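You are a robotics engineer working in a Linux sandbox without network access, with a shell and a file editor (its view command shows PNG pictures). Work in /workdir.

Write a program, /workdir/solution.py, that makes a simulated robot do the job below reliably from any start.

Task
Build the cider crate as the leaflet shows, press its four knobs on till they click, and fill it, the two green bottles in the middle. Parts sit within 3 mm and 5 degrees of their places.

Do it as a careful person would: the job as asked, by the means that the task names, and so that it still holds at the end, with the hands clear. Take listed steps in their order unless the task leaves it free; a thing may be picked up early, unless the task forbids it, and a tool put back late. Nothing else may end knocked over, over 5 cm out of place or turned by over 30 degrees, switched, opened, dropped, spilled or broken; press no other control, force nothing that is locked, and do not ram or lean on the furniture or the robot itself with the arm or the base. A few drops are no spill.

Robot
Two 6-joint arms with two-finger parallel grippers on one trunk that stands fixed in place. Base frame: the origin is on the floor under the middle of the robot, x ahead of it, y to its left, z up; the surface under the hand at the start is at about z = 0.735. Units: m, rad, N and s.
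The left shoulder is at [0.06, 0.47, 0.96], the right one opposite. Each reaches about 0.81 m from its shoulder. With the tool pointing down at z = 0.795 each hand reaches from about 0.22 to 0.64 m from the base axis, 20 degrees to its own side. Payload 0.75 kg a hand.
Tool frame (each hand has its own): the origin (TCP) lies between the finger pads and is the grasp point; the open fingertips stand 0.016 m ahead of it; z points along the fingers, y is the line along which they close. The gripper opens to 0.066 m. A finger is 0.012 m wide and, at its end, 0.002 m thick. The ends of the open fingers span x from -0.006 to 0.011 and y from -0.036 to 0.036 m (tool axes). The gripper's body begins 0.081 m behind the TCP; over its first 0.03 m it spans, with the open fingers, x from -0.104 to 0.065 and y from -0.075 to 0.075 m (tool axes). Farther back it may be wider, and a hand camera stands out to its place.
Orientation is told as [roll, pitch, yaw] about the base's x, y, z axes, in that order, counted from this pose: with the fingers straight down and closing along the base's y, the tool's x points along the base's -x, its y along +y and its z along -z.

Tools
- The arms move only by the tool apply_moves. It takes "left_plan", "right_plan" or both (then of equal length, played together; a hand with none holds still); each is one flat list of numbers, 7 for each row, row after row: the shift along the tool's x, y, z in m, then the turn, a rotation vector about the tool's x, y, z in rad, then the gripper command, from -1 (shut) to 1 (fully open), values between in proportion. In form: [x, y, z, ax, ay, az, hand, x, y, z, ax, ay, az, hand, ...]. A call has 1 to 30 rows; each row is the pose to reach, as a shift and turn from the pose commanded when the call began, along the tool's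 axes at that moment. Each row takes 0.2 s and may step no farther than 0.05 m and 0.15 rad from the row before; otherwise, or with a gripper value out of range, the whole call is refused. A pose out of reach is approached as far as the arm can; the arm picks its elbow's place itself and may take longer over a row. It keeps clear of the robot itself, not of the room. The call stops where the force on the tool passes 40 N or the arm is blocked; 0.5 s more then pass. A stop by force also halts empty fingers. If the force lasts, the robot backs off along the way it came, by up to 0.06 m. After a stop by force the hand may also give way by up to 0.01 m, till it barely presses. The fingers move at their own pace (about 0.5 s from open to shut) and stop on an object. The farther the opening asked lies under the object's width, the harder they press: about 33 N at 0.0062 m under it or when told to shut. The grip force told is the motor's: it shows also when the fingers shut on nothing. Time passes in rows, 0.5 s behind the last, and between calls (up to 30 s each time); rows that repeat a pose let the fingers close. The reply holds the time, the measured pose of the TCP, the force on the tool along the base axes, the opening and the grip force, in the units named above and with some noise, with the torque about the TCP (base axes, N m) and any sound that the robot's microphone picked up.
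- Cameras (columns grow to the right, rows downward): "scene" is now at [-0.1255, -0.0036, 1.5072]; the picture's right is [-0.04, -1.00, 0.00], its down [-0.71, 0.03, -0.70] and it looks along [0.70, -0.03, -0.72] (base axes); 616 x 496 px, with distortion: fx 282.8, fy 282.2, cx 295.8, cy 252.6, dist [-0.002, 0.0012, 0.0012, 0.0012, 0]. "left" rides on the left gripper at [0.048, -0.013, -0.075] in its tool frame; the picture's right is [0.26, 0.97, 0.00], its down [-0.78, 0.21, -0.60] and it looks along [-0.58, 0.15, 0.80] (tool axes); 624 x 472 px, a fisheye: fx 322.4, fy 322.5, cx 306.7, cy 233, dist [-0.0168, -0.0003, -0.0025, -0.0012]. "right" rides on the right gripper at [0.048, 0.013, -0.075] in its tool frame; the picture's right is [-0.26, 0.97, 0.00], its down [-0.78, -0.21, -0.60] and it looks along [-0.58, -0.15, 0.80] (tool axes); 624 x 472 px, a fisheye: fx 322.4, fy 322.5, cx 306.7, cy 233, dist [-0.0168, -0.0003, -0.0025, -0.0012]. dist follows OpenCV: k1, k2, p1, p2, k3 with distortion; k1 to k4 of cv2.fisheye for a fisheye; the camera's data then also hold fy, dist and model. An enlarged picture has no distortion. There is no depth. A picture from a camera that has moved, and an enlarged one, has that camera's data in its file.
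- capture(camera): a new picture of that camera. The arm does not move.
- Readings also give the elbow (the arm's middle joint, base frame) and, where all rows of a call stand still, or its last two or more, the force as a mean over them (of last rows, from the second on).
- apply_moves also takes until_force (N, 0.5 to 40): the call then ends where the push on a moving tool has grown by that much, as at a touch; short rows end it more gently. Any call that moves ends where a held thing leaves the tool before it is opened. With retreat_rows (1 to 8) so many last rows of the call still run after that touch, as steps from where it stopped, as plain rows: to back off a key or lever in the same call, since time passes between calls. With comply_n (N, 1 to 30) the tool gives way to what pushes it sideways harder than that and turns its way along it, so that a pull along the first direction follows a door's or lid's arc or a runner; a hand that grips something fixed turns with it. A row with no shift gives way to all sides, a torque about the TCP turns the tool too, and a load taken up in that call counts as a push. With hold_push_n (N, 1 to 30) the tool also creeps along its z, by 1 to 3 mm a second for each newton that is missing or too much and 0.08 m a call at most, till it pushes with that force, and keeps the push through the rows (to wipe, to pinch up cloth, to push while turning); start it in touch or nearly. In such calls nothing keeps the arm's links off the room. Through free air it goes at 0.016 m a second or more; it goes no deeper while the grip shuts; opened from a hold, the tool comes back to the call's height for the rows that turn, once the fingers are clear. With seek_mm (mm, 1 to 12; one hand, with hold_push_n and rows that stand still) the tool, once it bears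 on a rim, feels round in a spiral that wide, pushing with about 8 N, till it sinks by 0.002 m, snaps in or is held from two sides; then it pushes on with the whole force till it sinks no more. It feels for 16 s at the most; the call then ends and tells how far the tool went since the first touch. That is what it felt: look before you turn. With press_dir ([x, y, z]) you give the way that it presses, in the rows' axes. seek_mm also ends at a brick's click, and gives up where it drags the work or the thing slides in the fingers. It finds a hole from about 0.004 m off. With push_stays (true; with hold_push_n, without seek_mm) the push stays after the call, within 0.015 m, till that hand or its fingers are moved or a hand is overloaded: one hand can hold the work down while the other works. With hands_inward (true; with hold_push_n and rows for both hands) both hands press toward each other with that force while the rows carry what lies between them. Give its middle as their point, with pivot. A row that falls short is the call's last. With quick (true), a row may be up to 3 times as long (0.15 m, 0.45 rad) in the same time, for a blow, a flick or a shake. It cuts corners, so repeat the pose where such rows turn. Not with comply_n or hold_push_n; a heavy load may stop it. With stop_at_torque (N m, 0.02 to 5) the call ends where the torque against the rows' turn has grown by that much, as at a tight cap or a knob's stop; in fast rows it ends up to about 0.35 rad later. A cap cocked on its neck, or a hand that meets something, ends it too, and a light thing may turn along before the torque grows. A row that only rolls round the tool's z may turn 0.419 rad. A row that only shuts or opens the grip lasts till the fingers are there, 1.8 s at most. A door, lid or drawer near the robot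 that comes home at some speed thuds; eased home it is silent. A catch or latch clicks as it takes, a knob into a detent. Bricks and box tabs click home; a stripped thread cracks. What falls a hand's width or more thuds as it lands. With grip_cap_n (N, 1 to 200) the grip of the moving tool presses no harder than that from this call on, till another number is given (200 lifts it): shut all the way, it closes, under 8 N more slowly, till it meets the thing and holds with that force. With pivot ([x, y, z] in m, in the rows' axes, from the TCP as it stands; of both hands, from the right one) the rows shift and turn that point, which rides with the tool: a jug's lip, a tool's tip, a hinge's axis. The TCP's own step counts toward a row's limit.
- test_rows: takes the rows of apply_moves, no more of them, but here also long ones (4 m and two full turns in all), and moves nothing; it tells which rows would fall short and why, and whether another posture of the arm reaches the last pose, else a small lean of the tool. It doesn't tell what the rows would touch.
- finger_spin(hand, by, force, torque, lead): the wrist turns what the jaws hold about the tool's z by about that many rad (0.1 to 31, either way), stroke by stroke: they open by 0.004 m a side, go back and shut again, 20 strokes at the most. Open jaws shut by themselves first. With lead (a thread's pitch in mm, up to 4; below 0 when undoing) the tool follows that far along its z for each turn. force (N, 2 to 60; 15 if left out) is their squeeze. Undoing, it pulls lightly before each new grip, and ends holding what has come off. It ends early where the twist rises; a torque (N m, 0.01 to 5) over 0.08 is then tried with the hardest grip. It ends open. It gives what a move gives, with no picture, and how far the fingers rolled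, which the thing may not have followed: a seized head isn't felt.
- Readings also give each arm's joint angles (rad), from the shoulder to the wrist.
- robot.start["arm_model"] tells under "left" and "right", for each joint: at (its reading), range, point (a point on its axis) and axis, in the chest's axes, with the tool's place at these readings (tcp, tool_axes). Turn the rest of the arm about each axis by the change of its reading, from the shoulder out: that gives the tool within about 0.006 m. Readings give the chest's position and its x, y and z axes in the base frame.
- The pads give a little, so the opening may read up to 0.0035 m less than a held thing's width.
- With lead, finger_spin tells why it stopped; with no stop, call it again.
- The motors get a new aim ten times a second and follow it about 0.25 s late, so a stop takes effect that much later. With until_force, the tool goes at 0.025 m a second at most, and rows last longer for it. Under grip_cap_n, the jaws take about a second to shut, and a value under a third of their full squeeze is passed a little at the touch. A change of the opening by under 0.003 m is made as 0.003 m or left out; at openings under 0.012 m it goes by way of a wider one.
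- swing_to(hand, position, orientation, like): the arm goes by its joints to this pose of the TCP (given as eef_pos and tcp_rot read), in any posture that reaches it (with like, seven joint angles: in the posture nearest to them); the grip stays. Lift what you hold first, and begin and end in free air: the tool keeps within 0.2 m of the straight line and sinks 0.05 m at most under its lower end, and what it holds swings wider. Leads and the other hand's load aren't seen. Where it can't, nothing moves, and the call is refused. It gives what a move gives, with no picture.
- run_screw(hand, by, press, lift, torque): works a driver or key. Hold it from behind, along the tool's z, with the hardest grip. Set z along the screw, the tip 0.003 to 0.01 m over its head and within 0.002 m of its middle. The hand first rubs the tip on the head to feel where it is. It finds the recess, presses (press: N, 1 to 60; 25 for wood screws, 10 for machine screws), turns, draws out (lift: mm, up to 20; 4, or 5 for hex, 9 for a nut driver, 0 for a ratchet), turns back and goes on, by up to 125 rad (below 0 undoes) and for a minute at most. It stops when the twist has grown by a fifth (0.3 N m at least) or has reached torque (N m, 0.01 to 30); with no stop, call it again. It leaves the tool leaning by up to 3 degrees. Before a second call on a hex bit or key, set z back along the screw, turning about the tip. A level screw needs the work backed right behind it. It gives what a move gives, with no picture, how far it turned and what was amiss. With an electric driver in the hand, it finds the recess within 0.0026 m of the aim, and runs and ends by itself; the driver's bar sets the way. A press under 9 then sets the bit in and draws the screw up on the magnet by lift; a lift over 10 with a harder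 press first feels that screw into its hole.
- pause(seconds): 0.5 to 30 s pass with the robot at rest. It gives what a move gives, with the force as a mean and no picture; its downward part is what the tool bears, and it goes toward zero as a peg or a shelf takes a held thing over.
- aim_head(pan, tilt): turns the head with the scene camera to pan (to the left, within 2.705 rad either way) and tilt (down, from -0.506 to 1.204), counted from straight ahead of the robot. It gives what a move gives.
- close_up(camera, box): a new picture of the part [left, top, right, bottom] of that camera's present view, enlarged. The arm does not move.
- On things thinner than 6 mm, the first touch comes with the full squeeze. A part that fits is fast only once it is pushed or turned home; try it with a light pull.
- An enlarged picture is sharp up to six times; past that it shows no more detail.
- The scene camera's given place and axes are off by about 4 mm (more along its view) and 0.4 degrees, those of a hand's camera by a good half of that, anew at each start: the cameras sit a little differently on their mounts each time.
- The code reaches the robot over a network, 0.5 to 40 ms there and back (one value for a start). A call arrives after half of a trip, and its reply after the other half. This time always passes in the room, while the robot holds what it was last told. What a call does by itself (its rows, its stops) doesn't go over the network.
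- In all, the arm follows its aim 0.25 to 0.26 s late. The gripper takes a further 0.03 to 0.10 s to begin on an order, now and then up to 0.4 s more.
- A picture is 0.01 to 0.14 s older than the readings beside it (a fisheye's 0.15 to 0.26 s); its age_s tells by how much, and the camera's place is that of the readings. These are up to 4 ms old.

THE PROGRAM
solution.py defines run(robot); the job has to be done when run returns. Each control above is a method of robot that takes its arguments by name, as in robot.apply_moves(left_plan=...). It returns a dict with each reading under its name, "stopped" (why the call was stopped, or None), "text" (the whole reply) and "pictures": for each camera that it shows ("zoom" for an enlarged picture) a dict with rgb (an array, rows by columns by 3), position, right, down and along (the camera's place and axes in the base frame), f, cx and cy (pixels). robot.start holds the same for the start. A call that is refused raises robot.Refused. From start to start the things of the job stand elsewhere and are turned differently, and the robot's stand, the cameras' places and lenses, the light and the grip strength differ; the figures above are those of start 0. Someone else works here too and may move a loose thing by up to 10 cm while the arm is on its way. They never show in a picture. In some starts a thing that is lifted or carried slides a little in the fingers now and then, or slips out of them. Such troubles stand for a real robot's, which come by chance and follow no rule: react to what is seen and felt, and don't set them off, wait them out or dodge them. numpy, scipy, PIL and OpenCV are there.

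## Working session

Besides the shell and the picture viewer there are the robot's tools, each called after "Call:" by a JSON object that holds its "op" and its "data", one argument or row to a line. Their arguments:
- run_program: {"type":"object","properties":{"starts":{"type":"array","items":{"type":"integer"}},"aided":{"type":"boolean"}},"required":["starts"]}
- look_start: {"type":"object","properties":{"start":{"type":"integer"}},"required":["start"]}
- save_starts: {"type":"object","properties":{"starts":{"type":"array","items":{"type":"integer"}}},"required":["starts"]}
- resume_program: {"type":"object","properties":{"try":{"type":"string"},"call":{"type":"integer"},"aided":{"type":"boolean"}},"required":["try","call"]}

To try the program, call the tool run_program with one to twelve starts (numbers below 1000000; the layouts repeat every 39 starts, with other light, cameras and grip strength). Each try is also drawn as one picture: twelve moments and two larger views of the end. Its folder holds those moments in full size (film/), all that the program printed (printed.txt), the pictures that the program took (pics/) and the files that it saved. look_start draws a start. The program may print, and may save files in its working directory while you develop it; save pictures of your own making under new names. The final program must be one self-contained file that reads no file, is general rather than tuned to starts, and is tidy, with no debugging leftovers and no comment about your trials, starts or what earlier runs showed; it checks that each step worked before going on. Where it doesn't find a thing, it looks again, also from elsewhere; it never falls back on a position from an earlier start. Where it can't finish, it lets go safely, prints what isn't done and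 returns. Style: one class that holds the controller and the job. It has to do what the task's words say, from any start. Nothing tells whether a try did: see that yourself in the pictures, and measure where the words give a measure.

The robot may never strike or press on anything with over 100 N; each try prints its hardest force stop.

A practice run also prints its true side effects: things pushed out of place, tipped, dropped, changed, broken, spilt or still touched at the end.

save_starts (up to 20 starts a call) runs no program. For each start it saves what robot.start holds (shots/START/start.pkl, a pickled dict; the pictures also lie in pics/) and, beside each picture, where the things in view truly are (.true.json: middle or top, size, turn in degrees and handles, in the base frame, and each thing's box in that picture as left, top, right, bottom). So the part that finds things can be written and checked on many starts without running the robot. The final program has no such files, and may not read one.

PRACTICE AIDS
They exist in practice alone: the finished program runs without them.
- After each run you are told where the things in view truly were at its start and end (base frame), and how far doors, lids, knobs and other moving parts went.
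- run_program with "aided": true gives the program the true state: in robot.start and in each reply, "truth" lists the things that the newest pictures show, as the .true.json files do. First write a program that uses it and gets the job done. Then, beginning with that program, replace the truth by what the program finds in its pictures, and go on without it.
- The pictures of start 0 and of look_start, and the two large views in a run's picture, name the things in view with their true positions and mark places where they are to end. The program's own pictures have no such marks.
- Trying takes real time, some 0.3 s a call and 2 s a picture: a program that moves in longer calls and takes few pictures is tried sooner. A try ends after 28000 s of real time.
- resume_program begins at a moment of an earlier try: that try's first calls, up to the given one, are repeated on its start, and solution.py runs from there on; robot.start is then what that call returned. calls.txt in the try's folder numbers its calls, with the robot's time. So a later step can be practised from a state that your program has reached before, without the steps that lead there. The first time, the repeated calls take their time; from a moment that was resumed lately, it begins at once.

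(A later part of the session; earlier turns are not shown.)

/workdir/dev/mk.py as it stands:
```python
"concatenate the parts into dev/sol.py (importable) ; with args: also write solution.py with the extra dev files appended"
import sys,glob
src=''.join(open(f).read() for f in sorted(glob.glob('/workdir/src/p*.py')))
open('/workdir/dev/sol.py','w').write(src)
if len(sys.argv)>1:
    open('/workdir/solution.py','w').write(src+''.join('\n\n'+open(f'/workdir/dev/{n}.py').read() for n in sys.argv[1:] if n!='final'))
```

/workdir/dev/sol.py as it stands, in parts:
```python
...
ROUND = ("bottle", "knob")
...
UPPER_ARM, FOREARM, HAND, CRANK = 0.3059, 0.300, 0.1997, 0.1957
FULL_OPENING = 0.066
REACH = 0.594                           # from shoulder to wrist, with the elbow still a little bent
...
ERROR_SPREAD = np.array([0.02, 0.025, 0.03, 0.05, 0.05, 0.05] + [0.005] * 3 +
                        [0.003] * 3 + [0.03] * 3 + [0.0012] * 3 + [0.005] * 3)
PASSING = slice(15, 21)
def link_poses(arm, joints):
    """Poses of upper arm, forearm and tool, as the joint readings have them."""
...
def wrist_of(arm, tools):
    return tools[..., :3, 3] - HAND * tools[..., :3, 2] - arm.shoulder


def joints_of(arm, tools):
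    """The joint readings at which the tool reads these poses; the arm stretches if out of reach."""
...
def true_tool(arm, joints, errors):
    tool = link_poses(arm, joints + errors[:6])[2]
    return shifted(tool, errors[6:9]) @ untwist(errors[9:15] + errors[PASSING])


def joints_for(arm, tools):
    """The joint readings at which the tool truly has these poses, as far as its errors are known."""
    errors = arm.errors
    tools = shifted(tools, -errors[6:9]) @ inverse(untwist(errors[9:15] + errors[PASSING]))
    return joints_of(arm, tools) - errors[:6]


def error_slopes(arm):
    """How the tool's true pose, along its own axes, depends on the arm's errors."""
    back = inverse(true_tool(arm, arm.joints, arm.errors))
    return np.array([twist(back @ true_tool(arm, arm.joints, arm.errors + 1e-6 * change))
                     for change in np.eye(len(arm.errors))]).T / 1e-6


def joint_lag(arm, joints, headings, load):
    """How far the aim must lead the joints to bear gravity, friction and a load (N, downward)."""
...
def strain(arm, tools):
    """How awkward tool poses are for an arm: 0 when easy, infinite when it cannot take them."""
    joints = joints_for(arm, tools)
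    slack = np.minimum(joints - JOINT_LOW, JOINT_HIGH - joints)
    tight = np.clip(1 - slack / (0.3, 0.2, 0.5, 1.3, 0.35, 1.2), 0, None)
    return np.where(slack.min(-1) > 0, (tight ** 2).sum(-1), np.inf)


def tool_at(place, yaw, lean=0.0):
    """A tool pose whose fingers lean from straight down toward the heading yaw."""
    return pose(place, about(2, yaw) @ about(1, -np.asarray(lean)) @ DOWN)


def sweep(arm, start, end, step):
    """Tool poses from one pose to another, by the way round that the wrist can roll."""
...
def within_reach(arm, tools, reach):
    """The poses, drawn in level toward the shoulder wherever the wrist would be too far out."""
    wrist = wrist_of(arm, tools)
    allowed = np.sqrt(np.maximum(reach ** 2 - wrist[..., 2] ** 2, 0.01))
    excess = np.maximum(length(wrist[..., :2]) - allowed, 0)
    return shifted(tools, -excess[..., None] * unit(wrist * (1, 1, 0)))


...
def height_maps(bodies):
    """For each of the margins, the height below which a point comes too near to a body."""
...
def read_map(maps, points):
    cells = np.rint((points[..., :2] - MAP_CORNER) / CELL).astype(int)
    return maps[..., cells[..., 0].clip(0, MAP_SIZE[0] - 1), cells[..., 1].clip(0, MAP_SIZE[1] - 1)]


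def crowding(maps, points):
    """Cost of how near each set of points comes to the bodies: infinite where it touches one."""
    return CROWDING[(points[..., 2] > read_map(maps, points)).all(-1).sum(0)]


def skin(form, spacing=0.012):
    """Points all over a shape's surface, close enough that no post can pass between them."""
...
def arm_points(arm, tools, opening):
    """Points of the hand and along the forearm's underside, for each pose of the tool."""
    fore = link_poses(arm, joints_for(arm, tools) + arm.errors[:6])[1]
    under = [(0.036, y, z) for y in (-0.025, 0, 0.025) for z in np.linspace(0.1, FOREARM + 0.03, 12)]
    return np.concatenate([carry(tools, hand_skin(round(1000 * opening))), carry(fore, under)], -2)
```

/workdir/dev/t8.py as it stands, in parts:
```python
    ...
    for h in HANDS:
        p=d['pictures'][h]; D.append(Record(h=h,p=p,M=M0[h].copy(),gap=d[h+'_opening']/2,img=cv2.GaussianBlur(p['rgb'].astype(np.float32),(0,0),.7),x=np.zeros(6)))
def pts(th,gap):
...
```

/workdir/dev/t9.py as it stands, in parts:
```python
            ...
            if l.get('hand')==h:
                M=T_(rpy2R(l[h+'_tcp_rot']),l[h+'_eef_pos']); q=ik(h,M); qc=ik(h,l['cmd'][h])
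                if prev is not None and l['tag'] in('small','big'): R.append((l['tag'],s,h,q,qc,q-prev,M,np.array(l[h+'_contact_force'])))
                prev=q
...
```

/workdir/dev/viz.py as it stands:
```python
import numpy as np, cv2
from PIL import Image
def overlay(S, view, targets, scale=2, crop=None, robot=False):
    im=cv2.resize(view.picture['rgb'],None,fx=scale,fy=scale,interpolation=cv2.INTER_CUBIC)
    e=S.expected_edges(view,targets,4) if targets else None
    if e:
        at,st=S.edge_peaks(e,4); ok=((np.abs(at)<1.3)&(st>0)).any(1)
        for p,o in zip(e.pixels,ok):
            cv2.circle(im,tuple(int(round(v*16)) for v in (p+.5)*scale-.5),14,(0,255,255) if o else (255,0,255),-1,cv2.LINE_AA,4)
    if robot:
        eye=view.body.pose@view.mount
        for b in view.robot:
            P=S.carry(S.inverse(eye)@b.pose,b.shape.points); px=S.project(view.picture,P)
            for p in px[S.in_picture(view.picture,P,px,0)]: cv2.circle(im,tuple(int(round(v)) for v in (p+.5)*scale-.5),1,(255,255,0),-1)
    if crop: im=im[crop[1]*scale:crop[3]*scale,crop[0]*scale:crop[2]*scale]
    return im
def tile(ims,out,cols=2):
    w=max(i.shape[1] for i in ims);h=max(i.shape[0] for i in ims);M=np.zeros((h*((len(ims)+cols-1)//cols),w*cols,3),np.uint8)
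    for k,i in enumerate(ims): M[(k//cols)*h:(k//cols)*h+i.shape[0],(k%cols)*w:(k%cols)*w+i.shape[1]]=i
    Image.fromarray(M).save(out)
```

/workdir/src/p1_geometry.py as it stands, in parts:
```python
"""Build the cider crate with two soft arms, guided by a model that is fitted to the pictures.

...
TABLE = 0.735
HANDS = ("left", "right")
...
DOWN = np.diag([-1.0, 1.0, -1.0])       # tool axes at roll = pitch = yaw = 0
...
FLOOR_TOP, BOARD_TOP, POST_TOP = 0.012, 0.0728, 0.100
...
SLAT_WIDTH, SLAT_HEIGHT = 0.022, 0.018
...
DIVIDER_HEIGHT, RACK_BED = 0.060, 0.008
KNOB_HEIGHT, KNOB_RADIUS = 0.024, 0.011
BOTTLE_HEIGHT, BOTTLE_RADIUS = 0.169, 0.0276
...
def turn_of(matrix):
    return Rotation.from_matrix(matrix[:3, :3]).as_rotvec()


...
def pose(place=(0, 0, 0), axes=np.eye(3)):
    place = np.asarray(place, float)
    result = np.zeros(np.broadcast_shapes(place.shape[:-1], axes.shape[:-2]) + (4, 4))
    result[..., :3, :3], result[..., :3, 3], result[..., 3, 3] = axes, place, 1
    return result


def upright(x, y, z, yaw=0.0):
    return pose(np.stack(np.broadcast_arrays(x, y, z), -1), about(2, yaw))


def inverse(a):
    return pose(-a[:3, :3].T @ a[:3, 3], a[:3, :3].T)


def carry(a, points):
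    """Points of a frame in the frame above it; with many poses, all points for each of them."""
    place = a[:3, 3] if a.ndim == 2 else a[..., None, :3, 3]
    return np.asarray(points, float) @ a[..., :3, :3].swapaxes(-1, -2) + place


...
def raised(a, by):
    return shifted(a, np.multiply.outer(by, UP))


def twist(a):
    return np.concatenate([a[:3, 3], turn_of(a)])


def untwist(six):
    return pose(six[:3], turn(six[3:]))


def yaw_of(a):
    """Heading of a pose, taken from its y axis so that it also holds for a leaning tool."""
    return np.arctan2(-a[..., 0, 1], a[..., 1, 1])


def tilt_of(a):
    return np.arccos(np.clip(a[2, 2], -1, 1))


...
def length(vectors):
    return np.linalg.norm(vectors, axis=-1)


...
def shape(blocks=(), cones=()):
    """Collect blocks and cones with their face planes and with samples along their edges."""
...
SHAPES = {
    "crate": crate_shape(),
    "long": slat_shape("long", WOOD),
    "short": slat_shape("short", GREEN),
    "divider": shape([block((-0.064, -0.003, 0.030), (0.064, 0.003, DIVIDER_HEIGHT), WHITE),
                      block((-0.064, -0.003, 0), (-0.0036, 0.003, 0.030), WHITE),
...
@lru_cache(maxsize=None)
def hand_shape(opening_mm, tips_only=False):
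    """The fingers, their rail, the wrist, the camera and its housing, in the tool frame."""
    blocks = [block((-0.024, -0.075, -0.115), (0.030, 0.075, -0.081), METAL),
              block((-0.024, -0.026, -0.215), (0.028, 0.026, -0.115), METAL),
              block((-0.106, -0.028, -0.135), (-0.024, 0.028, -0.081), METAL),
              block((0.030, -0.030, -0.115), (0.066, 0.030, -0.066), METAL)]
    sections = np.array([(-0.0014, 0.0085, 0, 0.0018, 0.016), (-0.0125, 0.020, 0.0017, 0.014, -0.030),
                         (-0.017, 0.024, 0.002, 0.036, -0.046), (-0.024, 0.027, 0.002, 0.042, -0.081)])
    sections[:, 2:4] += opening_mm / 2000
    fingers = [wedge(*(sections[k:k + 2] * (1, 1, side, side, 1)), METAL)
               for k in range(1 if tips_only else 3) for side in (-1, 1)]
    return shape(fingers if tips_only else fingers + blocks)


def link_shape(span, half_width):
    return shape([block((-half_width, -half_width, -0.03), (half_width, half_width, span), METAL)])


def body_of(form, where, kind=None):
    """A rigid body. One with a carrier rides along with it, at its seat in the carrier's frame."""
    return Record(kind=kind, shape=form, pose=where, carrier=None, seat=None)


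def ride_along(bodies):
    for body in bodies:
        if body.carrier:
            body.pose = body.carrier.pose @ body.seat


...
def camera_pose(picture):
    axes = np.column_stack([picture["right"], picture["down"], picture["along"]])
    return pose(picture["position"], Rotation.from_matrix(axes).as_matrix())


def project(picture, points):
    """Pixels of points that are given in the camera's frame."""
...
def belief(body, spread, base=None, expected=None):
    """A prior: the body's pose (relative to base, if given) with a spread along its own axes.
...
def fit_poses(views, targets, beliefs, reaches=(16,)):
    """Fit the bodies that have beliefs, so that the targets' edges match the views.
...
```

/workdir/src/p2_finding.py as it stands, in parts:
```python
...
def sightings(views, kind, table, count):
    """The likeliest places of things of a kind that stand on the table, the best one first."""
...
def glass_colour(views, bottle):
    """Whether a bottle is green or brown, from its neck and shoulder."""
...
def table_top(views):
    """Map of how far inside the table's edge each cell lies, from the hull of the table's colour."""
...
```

```bash
cd /workdir && python - <<'E'
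s=open('src/p1_geometry.py').read()
def rep(a,b):
    global s
    assert s.count(a)==1,a
    s=s.replace(a,b)
rep('def hand_shape(opening_mm, tips_only=False):','def hand_shape(opening_mm):')
rep('''               for k in range(1 if tips_only else 3) for side in (-1, 1)]
    return shape(fingers if tips_only else fingers + blocks)
''','''               for k in range(3) for side in (-1, 1)]
    form = shape(fingers + blocks)
    exact = form.points[:, 2] > -0.018      # only the fingers' ends are modelled well enough to fit
    form.points, form.tangents = form.points[exact], form.tangents[exact]
    return form
''')
open('src/p1_geometry.py','w').write(s)
E
cat > src/p4_job.py <<'E'


# ---------------------------------------------------------------- the job

def part(count, width=0.0, weight=0.0, top=0.0, grip=0.0, offsets=(0,), leans=(0,), entry=0.0):
    """How many there are, and how to handle one.

    width: where it is gripped; weight: in N; top: its height; grip: the height that the
    fingertips reach down to; offsets along it and leans (degrees): the grips to choose from;
    entry: how far above its place in the crate it begins to engage.
    """
    return Record(**locals())


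KIT = {
    "leaflet": part(1),
    "crate": part(1, 0.006, 2.5, BOARD_TOP, 0.044, leans=(0, 10, 20, 28, 35)),
    "long": part(4, SLAT_WIDTH, 0.4, SLAT_HEIGHT, 0.003, (0, -0.03, 0.03, -0.06, 0.06), (0, 10, 20, 30, 40)),
    "short": part(4, SLAT_WIDTH, 0.3, SLAT_HEIGHT, 0.003, (0, -0.03, 0.03, -0.045, 0.045), (0, 10, 20, 30, 40)),
    "divider": part(2, 0.006, 0.2, DIVIDER_HEIGHT, 0.036, (-0.022, 0.022, -0.036, 0.036), (0, 12, 24, 36)),
    "bottle": part(6, 0.028, 3.0, BOTTLE_HEIGHT, 0.145, leans=(0, 10, 20, 30, 38, 45, 52)),
    "knob": part(4, 2 * KNOB_RADIUS, 0.1, KNOB_HEIGHT, 0.004, leans=(0, 12, 24, 34, 42)),
}
FINGER_ROOM = 0.014                     # how much wider than a thing the fingers open round it
ON_TABLE = np.array([1, 1, 0.02, 0.05, 0.05, 8])     # a spread, scaled by that of the position
IN_HAND = np.array([0.003, 0.0008, 0.003, 0.025, 0.06, 0.02])


def grips_for(kind):
    """The tool poses, in a thing's own frame, at which it may be held, and what each costs."""
    spec = KIT[kind]
    offset, lean = (grid.ravel() for grid in np.meshgrid(spec.offsets, np.radians(spec.leans)))
    tips = np.column_stack([offset, 0 * offset, spec.grip + 0.005 * np.sin(lean)])
    tools = tool_at(tips, 0.0, lean) @ pose((-0.0035, 0, -0.016))
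    tools[:, 0, 3] += 0.011 * np.sin(lean)
    return tools, 12 * np.abs(offset) + 1.5 * lean ** 2


def turns_of(kind):
    """The turns about its upright axis that leave a thing looking the same."""
    return upright(0, 0, 0, np.linspace(0, 2 * np.pi, 24 if kind in ROUND else 2, endpoint=False))


class CrateBuilder:
    """Keeps the model of the table and of both arms, and does the job with it."""

    def __init__(self, robot):
        self.robot = robot
        self.things = []
        self.head = self.lens = self.table = None
        self.arms = {name: self.new_arm(name) for name in HANDS}
        self.note(robot.start)

    def new_arm(self, name):
        start = self.robot.start
        hand = body_of(None, pose())
        return Record(
            name=name, shoulder=np.add(start["chest position"], start["arm_model"][name]["point"][1]),
            errors=np.zeros(len(ERROR_SPREAD)), doubt=np.diag(ERROR_SPREAD ** 2), last_look=pose(),
            command=None, synced=False, headings=np.ones(6), trims=np.zeros((2, 6)),
            grip=FULL_OPENING, held=None, load=0.0, mount=None, hand=hand,
            links=[body_of(link_shape(UPPER_ARM, 0.045), pose()),
                   body_of(link_shape(FOREARM, 0.036), pose()), hand])

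    # ------------------------------------------------------------ moving

    def note(self, reply):
        """Take in the readings of a reply."""
        for name, arm in self.arms.items():
            axes = Rotation.from_euler("xyz", reply[name + "_tcp_rot"]).as_matrix() @ DOWN
            arm.reading = pose(reply[name + "_eef_pos"], axes)
            arm.joints = joints_of(arm, arm.reading)
            arm.opening = reply[name + "_opening"]
            arm.force = np.array(reply[name + "_contact_force"])
            self.update_links(arm)

    def update_links(self, arm):
        arm.links[0].pose, arm.links[1].pose, _ = link_poses(arm, arm.joints + arm.errors[:6])
        arm.hand.pose = true_tool(arm, arm.joints, arm.errors)
        arm.hand.shape = hand_shape(round(1000 * arm.opening, 1))
        ride_along(self.things)

    def swing(self, arm, command):
        """Go by the joints to a commanded pose; rows are counted from it afterwards."""
        orientation = Rotation.from_matrix(command[:3, :3] @ DOWN).as_euler("xyz")
        self.note(self.robot.swing_to(hand=arm.name, position=command[:3, 3].tolist(),
                                      orientation=orientation.tolist()))
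        arm.command, arm.synced = command, True

    def send(self, arm, commands, **options):
        """Command a series of poses, in as many rows and calls as that takes."""
        poses = [arm.command]
        for command in commands:
            start, step = poses[-1], twist(inverse(poses[-1]) @ command)
            count = 1 + int(max(length(step[:3]) / 0.045, length(step[3:]) / 0.13))
            poses += [start @ untwist(step * (k + 1) / count) for k in range(count)]
        for first in range(1, len(poses), 22):
            chunk, back = poses[first:first + 22], inverse(arm.command)
            rows = [(*twist(back @ command), 2 * arm.grip / FULL_OPENING - 1) for command in chunk]
            reply = self.robot.apply_moves(**{arm.name + "_plan": np.ravel(rows).tolist()}, **options)
            self.note(reply)
            arm.command = chunk[-1]
            if reply["stopped"]:
                lag = joint_lag(arm, arm.joints[None], 0, 0)[0]
                arm.command, arm.synced = link_poses(arm, arm.joints + lag)[2], False
                raise RuntimeError(f"the {arm.name} arm was stopped: {reply['stopped']}")
        return reply

    def follow(self, arm, path, free=True, push=0.0):
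        """Take the tool through true poses, leading each joint by what it will lag.

        In free air, what the joints still miss at the end trims that lead for later moves.
        """
        joints, last, headings = joints_for(arm, path), arm.joints, []
        for row in joints:
            moving = np.abs(row - last) > 0.0012
            arm.headings = np.where(moving, np.sign(row - last), arm.headings)
            last = np.where(moving, row, last)
            headings.append(arm.headings)
        headings = np.array(headings)
        aims = joints + joint_lag(arm, joints, headings, arm.load - push)
        aims += np.where(headings > 0, arm.trims[1], arm.trims[0])
        aims[:, 2] = np.maximum(aims[:, 2], CRANK + 0.15)
        reply = self.send(arm, link_poses(arm, aims)[2])
        if free:
            trimmed = (arm.headings > 0).astype(int), np.arange(6)
            arm.trims[trimmed] = np.clip(arm.trims[trimmed] + 0.8 * (joints[-1] - arm.joints), -0.04, 0.04)
        return reply

    def move(self, arm, goal, tolerance=None, step=0.02):
        """Go straight to a pose in free air, and correct until the readings are within tolerance."""
        self.follow(arm, sweep(arm, arm.hand.pose, goal, step))
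        for _ in range(5 if tolerance else 0):
            miss = twist(inverse(goal) @ arm.hand.pose)
            if length(miss[:3]) + 0.06 * length(miss[3:]) < tolerance:
                break
            self.follow(arm, goal[None])

    def set_grip(self, arm, opening):
        arm.grip = min(opening, FULL_OPENING)
        self.send(arm, [arm.command])

    def others(self, thing):
        """The things that are neither this one nor riding on it."""
        return [other for other in self.things
                if other is not thing and (thing is None or other.carrier is not thing)]

    def route(self, arm, start, goal, thing=None, seat=None):
        """The best way up, across and down between two poses, or None if there is none."""
        maps = height_maps(self.others(thing))
        load = np.zeros((0, 3)) if thing is None else carry(seat, skin(thing.shape))
        opening = max(arm.opening, arm.grip) if thing is None else KIT[thing.kind].width
        best, least = None, np.inf
        for lift, reach in product((0, 0.02, 0.045, 0.075, 0.11, 0.15, 0.19), (REACH, 0.54, 0.48)):
            level = max(start[2, 3], goal[2, 3]) + lift
            corners = [start, raised(start, level - start[2, 3]), raised(goal, level - goal[2, 3]), goal]
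            legs = [sweep(arm, a, b, 0.012) for a, b in zip(corners, corners[1:])]
            path = np.concatenate([legs[0], legs[0][-1:], legs[1], legs[1][-1:], legs[2]])
            gone = [length(path[:, :3, 3] - end[:3, 3]) for end in (start, goal)]
            limits = [length(wrist_of(arm, end)) - 0.8 * away for end, away in zip((start, goal), gone)]
            path = within_reach(arm, path, np.maximum(reach, np.maximum(*limits)))
            cost = (3 * length(np.diff(path[:, :3, 3], axis=0)).sum() + strain(arm, path[1:]).mean())
            if cost >= least or np.abs(np.diff(joints_for(arm, path), axis=0)).max() > 0.35:
                continue
            points = np.concatenate([arm_points(arm, path, opening), carry(path, load)], 1)
            under_way = np.minimum(*[length(path[:, :2, 3] - end[:2, 3]) for end in (start, goal)])
            points[..., 2] -= np.minimum(0.5 * under_way, 0.014)[:, None]
            crowd = crowding(maps, points)
            cost += np.where(np.minimum(*gone) < 0.015, np.minimum(crowd, 3), crowd).sum()
            if cost < least:
                best, least = path, cost
        return best

    def travel(self, arm, goal):
        if not arm.synced:
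            self.swing(arm, arm.command)
        path = self.route(arm, arm.hand.pose, goal, arm.held, arm.held and arm.held.seat)
        if path is None:
            raise RuntimeError(f"the {arm.name} arm has no way to {goal[:3, 3].round(3)}")
        self.follow(arm, path[::-2][::-1])

    def rest_pose(self, arm):
        return tool_at(arm.shoulder + (0.2, 0.08 * np.sign(arm.shoulder[1]), 0.08), 0.0)

    def park(self, arm):
        if length(arm.hand.pose[:3, 3] - self.rest_pose(arm)[:3, 3]) > 0.05:
            self.travel(arm, self.rest_pose(arm))

    # ------------------------------------------------------------ seeing

    def view(self, picture, body, mount):
        return Record(picture=picture, body=body, mount=mount, things=self.things,
                      image=cv2.GaussianBlur(picture["rgb"].astype(np.float32), (0, 0), 0.7),
                      robot=[link for arm in self.arms.values() for link in arm.links])

    def hand_view(self, arm):
        picture = self.robot.capture(camera=arm.name)["pictures"][arm.name]
        if arm.mount is None:
            arm.mount = inverse(arm.reading) @ camera_pose(picture)
        return self.view(picture, arm.hand, arm.mount)

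    def scene_view(self, points):
        """A close-up from the head that takes in these points."""
        pixels = project(self.lens, carry(inverse(self.head.pose), points))
        low, high, whole = pixels.min(0), pixels.max(0), np.array(self.lens["rgb"].shape[1::-1])
        size = whole * np.clip(((high - low + 8) / whole).max(), 1 / 6, 1)
        corner = np.clip((low + high - size) / 2, 0, whole - size)
        reply = self.robot.close_up(camera="scene", box=[int(v) for v in (*corner, *(corner + size))])
        return self.view(reply["pictures"]["zoom"], self.head, pose())

    def table_views(self):
        return [self.scene_view([(x, y, z) for x, z in ((0.2, TABLE), (0.82, TABLE + 0.18)) for y in band])
                for band in ((0.1, 0.7), (-0.25, 0.3), (-0.7, -0.1))]

    def all_of(self, kind):
        return [thing for thing in self.things if thing.kind == kind]

    def search(self, views, kind):
        """Add things of a kind that show in the views and are not known yet."""
        for place in sightings(views, kind, self.table, KIT[kind].count + 3):
            if len(self.all_of(kind)) == KIT[kind].count:
                break
            thing = body_of(SHAPES.get(kind, SHAPES["brown"]), raised(place, RACK_BED * (kind == "divider")), kind)
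            maps = height_maps([other for other in self.things if other.kind != "rack"])
            self.things.append(thing)
            if kind == "bottle":
                thing.glass = glass_colour(views, thing)
                thing.shape = SHAPES[thing.glass]
            fit = fit_poses(views, [thing], [belief(thing, 0.006 * ON_TABLE)])
            inside = carry(thing.pose, 0.8 * thing.shape.points)
            if (fit.found.sum() < max(10, 0.55 * fit.expected.sum()) or
                    (inside[:, 2] < read_map(maps[0], inside)).mean() > 0.1):
                self.things[:] = self.others(thing)

    def start_up(self):
        """Swing the arms out of the head's sight, find everything and learn the cameras' errors."""
        for arm in self.arms.values():
            self.swing(arm, self.rest_pose(arm))
        self.robot.aim_head(pan=0.0, tilt=0.92)
        self.lens = self.robot.capture(camera="scene")["pictures"]["scene"]
        self.head = body_of(None, camera_pose(self.lens))
        mounted = belief(self.head, (0.004, 0.004, 0.006, 0.007, 0.007, 0.007))
        views = self.table_views()
        self.table = table_top(views)
        for kind in KIT:
            self.search(views, kind)
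            if kind != "leaflet":
                fit_poses(views, self.things[1:], [mounted] + [belief(thing, 0.004 * ON_TABLE) for thing in self.things[1:]], ())
        dividers = self.all_of("divider")
        if len(dividers) == 2:
            middle = (dividers[0].pose[:3, 3] + dividers[1].pose[:3, 3]) / 2
            self.things.append(body_of(SHAPES["rack"], upright(*middle[:2], TABLE, yaw_of(dividers[0].pose)), "rack"))
        for arm in self.arms.values():
            self.travel(arm, tool_at(arm.shoulder * (1, 0.75, 1) + (0.26, 0, 0.04), 0.0))
            self.find_mount(arm)
            self.look(arm)
            self.park(arm)

    def find_mount(self, arm):
        """Measure where the camera sits on the hand, from the open fingers in its picture."""
        view = self.hand_view(arm)
        camera = body_of(None, arm.hand.pose @ arm.mount)
        view.body, view.mount, view.things = camera, pose(), []
        fit_poses([view], [arm.hand], [belief(camera, [0.003] * 3 + [0.004] * 3)], (24, 10))
        arm.mount = inverse(arm.hand.pose) @ camera.pose

    def look(self, arm, beliefs=(), scene=None):
        """Measure the hand, and the things that have beliefs, against all that is in sight.

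        The hand's own camera is used, and the head's as well if there are points to aim it at.
        What is seen of the hand corrects the arm's errors, as in a Kalman filter.
        """
        moved = twist(inverse(arm.last_look) @ arm.reading)
        keep = np.exp(-(length(moved[:3]) + 0.2 * length(moved[3:])) / 0.12)
        fading = np.ones(len(arm.errors))
        fading[PASSING] = keep
        arm.errors = arm.errors * fading
        arm.doubt = arm.doubt * np.outer(fading, fading) + np.diag((1 - fading ** 2) * ERROR_SPREAD ** 2)
        arm.last_look = arm.reading
        self.update_links(arm)
        views = [self.hand_view(arm)] + ([] if scene is None else [self.scene_view(scene)])
        slopes = error_slopes(arm)
        doubt, before = slopes @ arm.doubt @ slopes.T, arm.hand.pose
        reach = int(np.clip(900 * np.sqrt(np.trace(doubt[3:, 3:])), 18, 50))
        targets = [thing for thing in self.things if thing.kind not in ("rack", "leaflet")] + [arm.hand]
        fit = fit_poses(views, targets, [belief(arm.hand, doubt), *beliefs], (reach, 12))
        gain = arm.doubt @ slopes.T @ np.linalg.inv(doubt)
        settled = fit.scatter[id(arm.hand)] + np.diag([0.0004] * 3 + [0.002] * 3) ** 2
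        arm.errors = arm.errors + gain @ twist(inverse(before) @ arm.hand.pose)
        arm.doubt = arm.doubt + gain @ (settled - doubt) @ gain.T
        for thing in self.things:
            if thing.carrier:
                thing.seat = inverse(thing.carrier.pose) @ thing.pose
        self.update_links(arm)
        return Record(views=views, targets=targets, **vars(fit))

    # ------------------------------------------------------------ planning

    def effort(self, arm, tools, rise, maps, opening):
        """Cost of holding the tool at each pose and higher by rise: strain and want of room."""
        cost = np.maximum(strain(arm, tools), strain(arm, raised(tools, rise)))
        possible = np.isfinite(cost)
        cost[possible] += crowding(maps, arm_points(arm, tools[possible], opening))
        return cost

    def plan(self, thing, goals, rise, penalties=0.0):
        """The ways to bring a thing to one of the goals in a single go, the best one first."""
        maps = height_maps(self.others(thing))
        grips, grip_costs = grips_for(thing.kind)
        turns, opening = turns_of(thing.kind), KIT[thing.kind].width + FINGER_ROOM
        ends = (goals[:, None] @ turns).reshape(-1, 4, 4)
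        penalties = np.repeat(np.broadcast_to(penalties, len(goals)), len(turns))
        ways = []
        for arm in self.arms.values():
            taking = self.effort(arm, thing.pose @ turns[:, None] @ grips, 0.06, maps, opening)
            for grip, cost, take in zip(grips, grip_costs, taking.T):
                if np.isfinite(take.min()):
                    give = self.effort(arm, ends @ grip, rise, maps, opening) + penalties
                    turned = turns[take.argmin()]
                    ways.append(Record(arm=arm, thing=thing, grip=turned @ grip, cost=cost + take.min() + give.min(),
                                       goal=ends[give.argmin()] @ inverse(turned), choice=give.argmin() // len(turns)))
        return sorted((way for way in ways if np.isfinite(way.cost)), key=lambda way: way.cost)

    # ------------------------------------------------------------ handling

    def pick(self, arm, thing, grip):
        spec = KIT[thing.kind]
        rise = spec.top - spec.grip + 0.012
        self.park(self.arms[HANDS[arm.name == HANDS[0]]])
        arm.grip = spec.width + 2 * FINGER_ROOM
        self.travel(arm, raised(thing.pose @ grip, rise + 0.035))
        self.look(arm, [belief(thing, 0.002 * ON_TABLE)])
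        self.move(arm, raised(thing.pose @ grip, rise))
        self.look(arm, [belief(thing, 0.001 * ON_TABLE)])
        arm.grip = spec.width + FINGER_ROOM
        self.move(arm, raised(thing.pose @ grip, rise - 0.008), 0.002)
        self.move(arm, raised(thing.pose @ grip, 0.005), step=0.01)
        self.move(arm, thing.pose @ grip, 0.0015)
        self.set_grip(arm, 0.0)
        if not -0.005 < arm.opening - spec.width < 0.003:
            raise RuntimeError(f"the fingers closed to {arm.opening:.4f} m on the {thing.kind}")
        arm.held, arm.load = thing, spec.weight
        thing.carrier, thing.seat = arm.hand, inverse(arm.hand.pose) @ thing.pose

    def release(self, arm):
        thing = arm.held
        arm.held, arm.load, thing.carrier = None, 0.0, None
        self.follow(arm, arm.hand.pose[None], free=False)
        self.set_grip(arm, KIT[thing.kind].width + FINGER_ROOM)
E
cat > dev/dbg.py <<'E'
import os, pickle, sys, time
sys.path.insert(0, '/workdir/dev')
import viz
np.set_printoptions(precision=1, suppress=True, linewidth=200)
S = Record(**globals())
def mm(a): return np.round(1e3*np.asarray(a), 1)
def where(T): return '(%.4f %.4f %.4f yaw %.1f tilt %.1f)' % (*T[:3,3], np.degrees(yaw_of(T)), np.degrees(min(tilt_of(T), np.pi-tilt_of(T))))
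class Spy:
    def __init__(s, r): s.r = r; s.start = r.start; s.Refused = r.Refused; s.n = 0; s.last = r.start
    def __getattr__(s, name):
        def f(**k):
            s.n += 1; out = getattr(s.r, name)(**k)
            if 'time' in out: s.last = out
            if out.get('stopped'): print('   !! call', s.n, name, 'STOPPED', out['stopped'])
            for key in out:
                if 'sound' in key or 'heard' in key or 'microphone' in key: print('   ~~ call', s.n, key, out[key])
            return out
        return f
class Debug(CrateBuilder):
    verbose = True
    def __init__(s, robot):
        s.moves = []; super().__init__(Spy(robot))
    def say(s, *a): print('[%d %.0fs]' % (s.robot.n, s.robot.last['time']), *a)
    def follow(s, arm, path, free=True, push=0.0):
        q0 = arm.joints.copy(); r = super().follow(arm, path, free, push); miss = twist(inverse(path[-1]) @ arm.hand.pose)
        s.moves.append((arm.name, q0, joints_for(arm, path[-1]), arm.joints.copy(), joints_of(arm, arm.command), arm.headings.copy(), arm.load, free, push, len(path)))
        if s.verbose: s.say('   ', arm.name[0], len(path), 'rows' if free else 'ROWS', 'miss', mm(arm.hand.pose[:3,3]-path[-1][:3,3]), mm(miss[3:]), 'F', arm.force, 'open %.1f' % (1e3*arm.opening))
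        return r
    def look(s, arm, beliefs=(), scene=None):
        h = arm.hand.pose; old = [b.body.pose for b in beliefs]; t = time.time()
        r = super().look(arm, beliefs, scene)
        s.say('  look', arm.name[0], 'hand', mm(arm.hand.pose[:3,3]-h[:3,3]), mm(turn_of(inverse(h) @ arm.hand.pose)), 'sd', mm(np.sqrt(np.diag(r.scatter[id(arm.hand)]))[:3]),
              'found', ['%d/%d' % (f[:-1].sum(), e[:-1].sum()) for f, e in zip(r.found, r.expected)])
        for b, o in zip(beliefs, old):
            k = [x is b.body for x in r.targets].index(True)
            s.say('      ', b.body.kind, mm(twist(inverse(o) @ b.body.pose)), 'sd', mm(np.sqrt(np.diag(r.scatter[id(b.body)]))[:3]), ['%d/%d' % (f, e) for f, e in zip(r.found[:, k], r.expected[:, k])])
        viz.tile([viz.overlay(S, v, r.targets, 1) for v in r.views], 'look_%04d.jpg' % s.robot.n, len(r.views))
        return r
    def list(s):
        for t in s.things: print('  ', t.kind, getattr(t, 'glass', ''), where(t.pose))
    def dump(s): pickle.dump(s.moves, open('moves.pkl', 'wb'))
E
cat > dev/x1.py <<'E'
def weigh(b, arm):
    F=[]
    for d in (.015,-.015):
        b.move(arm, raised(arm.hand.pose, d)); r=b.robot.pause(seconds=1.0); b.note(r); F.append(arm.force[2])
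    return np.mean(F)
def shift(b, thing, goal, w=False):
    way=b.plan(thing, goal[None], .04)[0]; arm=way.arm
    b.say('way', arm.name, way.cost, where(way.grip))
    b.pick(arm, thing, way.grip)
    b.move(arm, raised(arm.hand.pose,.03), step=.01)
    if w: print('loaded', weigh(b,arm))
    b.travel(arm, raised(way.goal,.03)@way.grip)
    b.look(arm,[belief(thing,IN_HAND,arm.hand)],carry(thing.pose,thing.shape.points))
    b.move(arm, raised(way.goal,.006)@inverse(thing.seat),.002)
    b.follow(arm, (raised(way.goal,-.001)@inverse(thing.seat))[None], free=False)
    b.release(arm); b.move(arm, raised(arm.hand.pose,.05))
    if w: print('empty', weigh(b,arm))
    b.look(arm,[belief(thing,.003*ON_TABLE)]); b.say('put', thing.kind, where(thing.pose))
def run(robot):
    b=Debug(robot)
    try:
        b.start_up(); b.list()
        for a in b.arms.values(): print(a.name,'mount',mm(twist(a.mount)),'errors',mm(a.errors))
        longs=sorted(b.all_of('long'),key=lambda t:t.pose[1,3])
        shift(b,longs[0],upright(.40,.56,TABLE,0),True)
        shift(b,longs[1],upright(.40,.62,TABLE,0))
        crate=b.all_of('crate')[0]
        shift(b,crate,upright(.345,-.01,TABLE,np.pi/2),True)
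        bottle=min(b.all_of('bottle'),key=lambda t:t.pose[1,3])
        shift(b,bottle,upright(.45,-.58,TABLE,0),True)
        b.park(b.arms['right']); b.list()
    finally: b.dump()
E
python dev/mk.py dbg x1 && python -c "import solution"
```

```text
(no output)
```

Call:
{"op": "run_program", "data": {
  "starts": [0]
}}

```text
start 0: the program ran to its end; ended at 188 s after 149 calls; force stops 1, the hardest at 40 N; side effects: none; picture: runs/008_start0/film.png
truly, at the start (base frame, m): crate floor middle [0.517, 0.026, 0.785], turned -96.0 degrees; short slat middle [0.532, 0.208, 0.744], turned 0.0 degrees; long slat middle [0.273, 0.27, 0.744], turned -93.0 degrees; short slat middle [0.516, 0.261, 0.744], turned 1.0 degrees; long slat middle [0.351, 0.31, 0.744], turned 105.0 degrees; short slat middle [0.52, 0.312, 0.744], turned 0.0 degrees; long slat middle [0.277, -0.005, 0.744], turned -88.0 degrees; short slat middle [0.598, 0.43, 0.744], turned -78.0 degrees; long slat middle [0.374, 0.042, 0.744], turned -86.0 degrees; cross divider middle [0.34, -0.18, 0.773], turned 0.0 degrees; cross divider middle [0.34, -0.23, 0.773], turned 0.0 degrees; stubby cider bottle middle [0.464, -0.202, 0.82], turned -102.0 degrees; stubby apple juice bottle middle [0.511, -0.296, 0.82], turned -77.0 degrees; stubby cider bottle middle [0.471, -0.39, 0.82], turned 147.0 degrees; stubby cider bottle middle [0.58, -0.191, 0.82], turned -66.0 degrees; stubby apple juice bottle middle [0.608, -0.301, 0.82], turned 98.0 degrees
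truly, at the end (base frame, m): crate floor middle [0.345, -0.012, 0.785], turned -89.0 degrees; short slat middle [0.532, 0.208, 0.744], turned 0.0 degrees; long slat middle [0.273, 0.27, 0.744], turned -93.0 degrees; short slat middle [0.516, 0.261, 0.744], turned 1.0 degrees; long slat middle [0.351, 0.31, 0.744], turned 105.0 degrees; short slat middle [0.52, 0.312, 0.744], turned 0.0 degrees; long slat middle [0.401, 0.559, 0.744], turned 2.0 degrees; short slat middle [0.598, 0.43, 0.744], turned -78.0 degrees; long slat middle [0.4, 0.62, 0.744], turned 1.0 degrees; cross divider middle [0.34, -0.18, 0.773], turned 0.0 degrees; cross divider middle [0.34, -0.23, 0.773], turned 0.0 degrees; stubby cider bottle middle [0.464, -0.202, 0.82], turned -102.0 degrees; stubby apple juice bottle middle [0.511, -0.296, 0.82], turned -77.0 degrees; stubby cider bottle middle [0.471, -0.39, 0.82], turned 147.0 degrees; stubby cider bottle middle [0.58, -0.191, 0.82], turned -66.0 degrees; stubby apple juice bottle middle [0.608, -0.301, 0.82], turned 98.0 degrees
54']
[135 173s]     r 2 rows miss [-1.2  2.6  1.9] [ 1.  -1.5  1.5] F [-9.1  3.2 -3.3] open 26.3
[136 174s]     r 1 rows miss [0.7 2.8 0.2] [-1.5 -3.6 -7.3] F [-10.1   3.   -4.2] open 26.3
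[137 175s]     r 1 rows miss [1.  1.6 0.5] [-2.   2.6  4.4] F [-10.    2.6  -4. ] open 26.3
[138 175s]     r 1 rows miss [-2.6 -0.5 -1.5] [-3.2  5.3 -5.3] F [14.7 -3.3 -6.6] open 26.3
[139 176s]     r 1 rows miss [-0.8 -1.2 -0.1] [-1.6  2.3  1.5] F [-9.8  1.5 -4.4] open 26.3
[140 177s]     r 1 ROWS miss [ 1.1 -1.7  5. ] [  4.3 -10.7   0.9] F [ 3.6 -0.9 10.6] open 26.3
[141 178s]     r 1 ROWS miss [ 0.1 -0.   0. ] [-0.  0. -0.] F [-4.   0.7  5. ] open 26.3
[143 180s]     r 3 rows miss [ 1.4 -1.2  1.6] [ 5.1 -6.7 -4. ] F [ 2.7 -0.9 -5.7] open 42.5
[144 180s]     r 1 rows miss [-1.6  0.6  0.5] [-0.4 -5.1  0.7] F [ 1.5 -0.3 -5.6] open 42.5
[146 183s]     r 1 rows miss [-0.4 -0.5  1.4] [ 5.3 -8.9  1.7] F [ 0.  -0.2  3.5] open 42.5
empty -1.5
[148 184s]   look r hand [ 0.7  0.5 -0.6] [-0.6  0.4  1.6] sd [0.8 0.7 0.6] found ['88/131']
[148 184s]        bottle [-0.7  0.9  0.   0.   0.   0. ] sd [0.7 0.7 0.1] ['41/62']
[148 184s] put bottle (0.4533 -0.5813 0.7390 yaw -60.0 tilt 0.7)
[149 188s]     r 14 rows miss [ 2.5 -0.4  2. ] [  1.2 -12.    6.2] F [ 7.1 -2.5  2.9] open 42.5
   leaflet  (0.6700 -0.0880 0.7349 yaw -94.5 tilt 0.0)
   crate  (0.3444 -0.0097 0.7362 yaw -90.0 tilt 0.4)
   long  (0.4016 0.5596 0.7373 yaw 1.2 tilt 0.1)
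   long  (0.3516 0.3122 0.7350 yaw -74.9 tilt 0.0)
   long  (0.2732 0.2726 0.7350 yaw -93.5 tilt 0.0)
   long  (0.4032 0.6222 0.7381 yaw 0.3 tilt 0.2)
   short  (0.5312 0.2090 0.7350 yaw 179.8 tilt 0.0)
   short  (0.5157 0.2620 0.7350 yaw -179.4 tilt 0.0)
   short  (0.5199 0.3133 0.7350 yaw 179.7 tilt 0.0)
   short  (0.5989 0.4313 0.7350 yaw -78.6 tilt 0.0)
   divider  (0.3376 -0.2282 0.7430 yaw 179.8 tilt 0.0)
   divider  (0.3377 -0.1782 0.7430 yaw -0.2 tilt 0.0)
   bottle green (0.6035 -0.2999 0.7350 yaw 0.0 tilt 0.0)
   bottle brown (0.4665 -0.3880 0.7350 yaw 0.0 tilt 0.0)
   bottle brown (0.4604 -0.2000 0.7350 yaw 0.0 tilt 0.0)
   bottle green (0.5075 -0.2941 0.7350 yaw -0.0 tilt 0.0)
   bottle brown (0.4533 -0.5813 0.7390 yaw -60.0 tilt 0.7)
   bottle brown (0.5768 -0.1904 0.7350 yaw 0.0 tilt 0.0)
   knob  (0.3177 -0.2972 0.7350 yaw 0.0 tilt 0.0)
   knob  (0.3715 -0.3153 0.7350 yaw -0.0 tilt 0.0)
   knob  (0.3908 -0.3602 0.7350 yaw -0.0 tilt 0.0)
   knob  (0.2954 -0.4455 0.7350 yaw -0.0 tilt 0.0)
   rack  (0.3377 -0.2032 0.7350 yaw 179.8 tilt 0.0)
```

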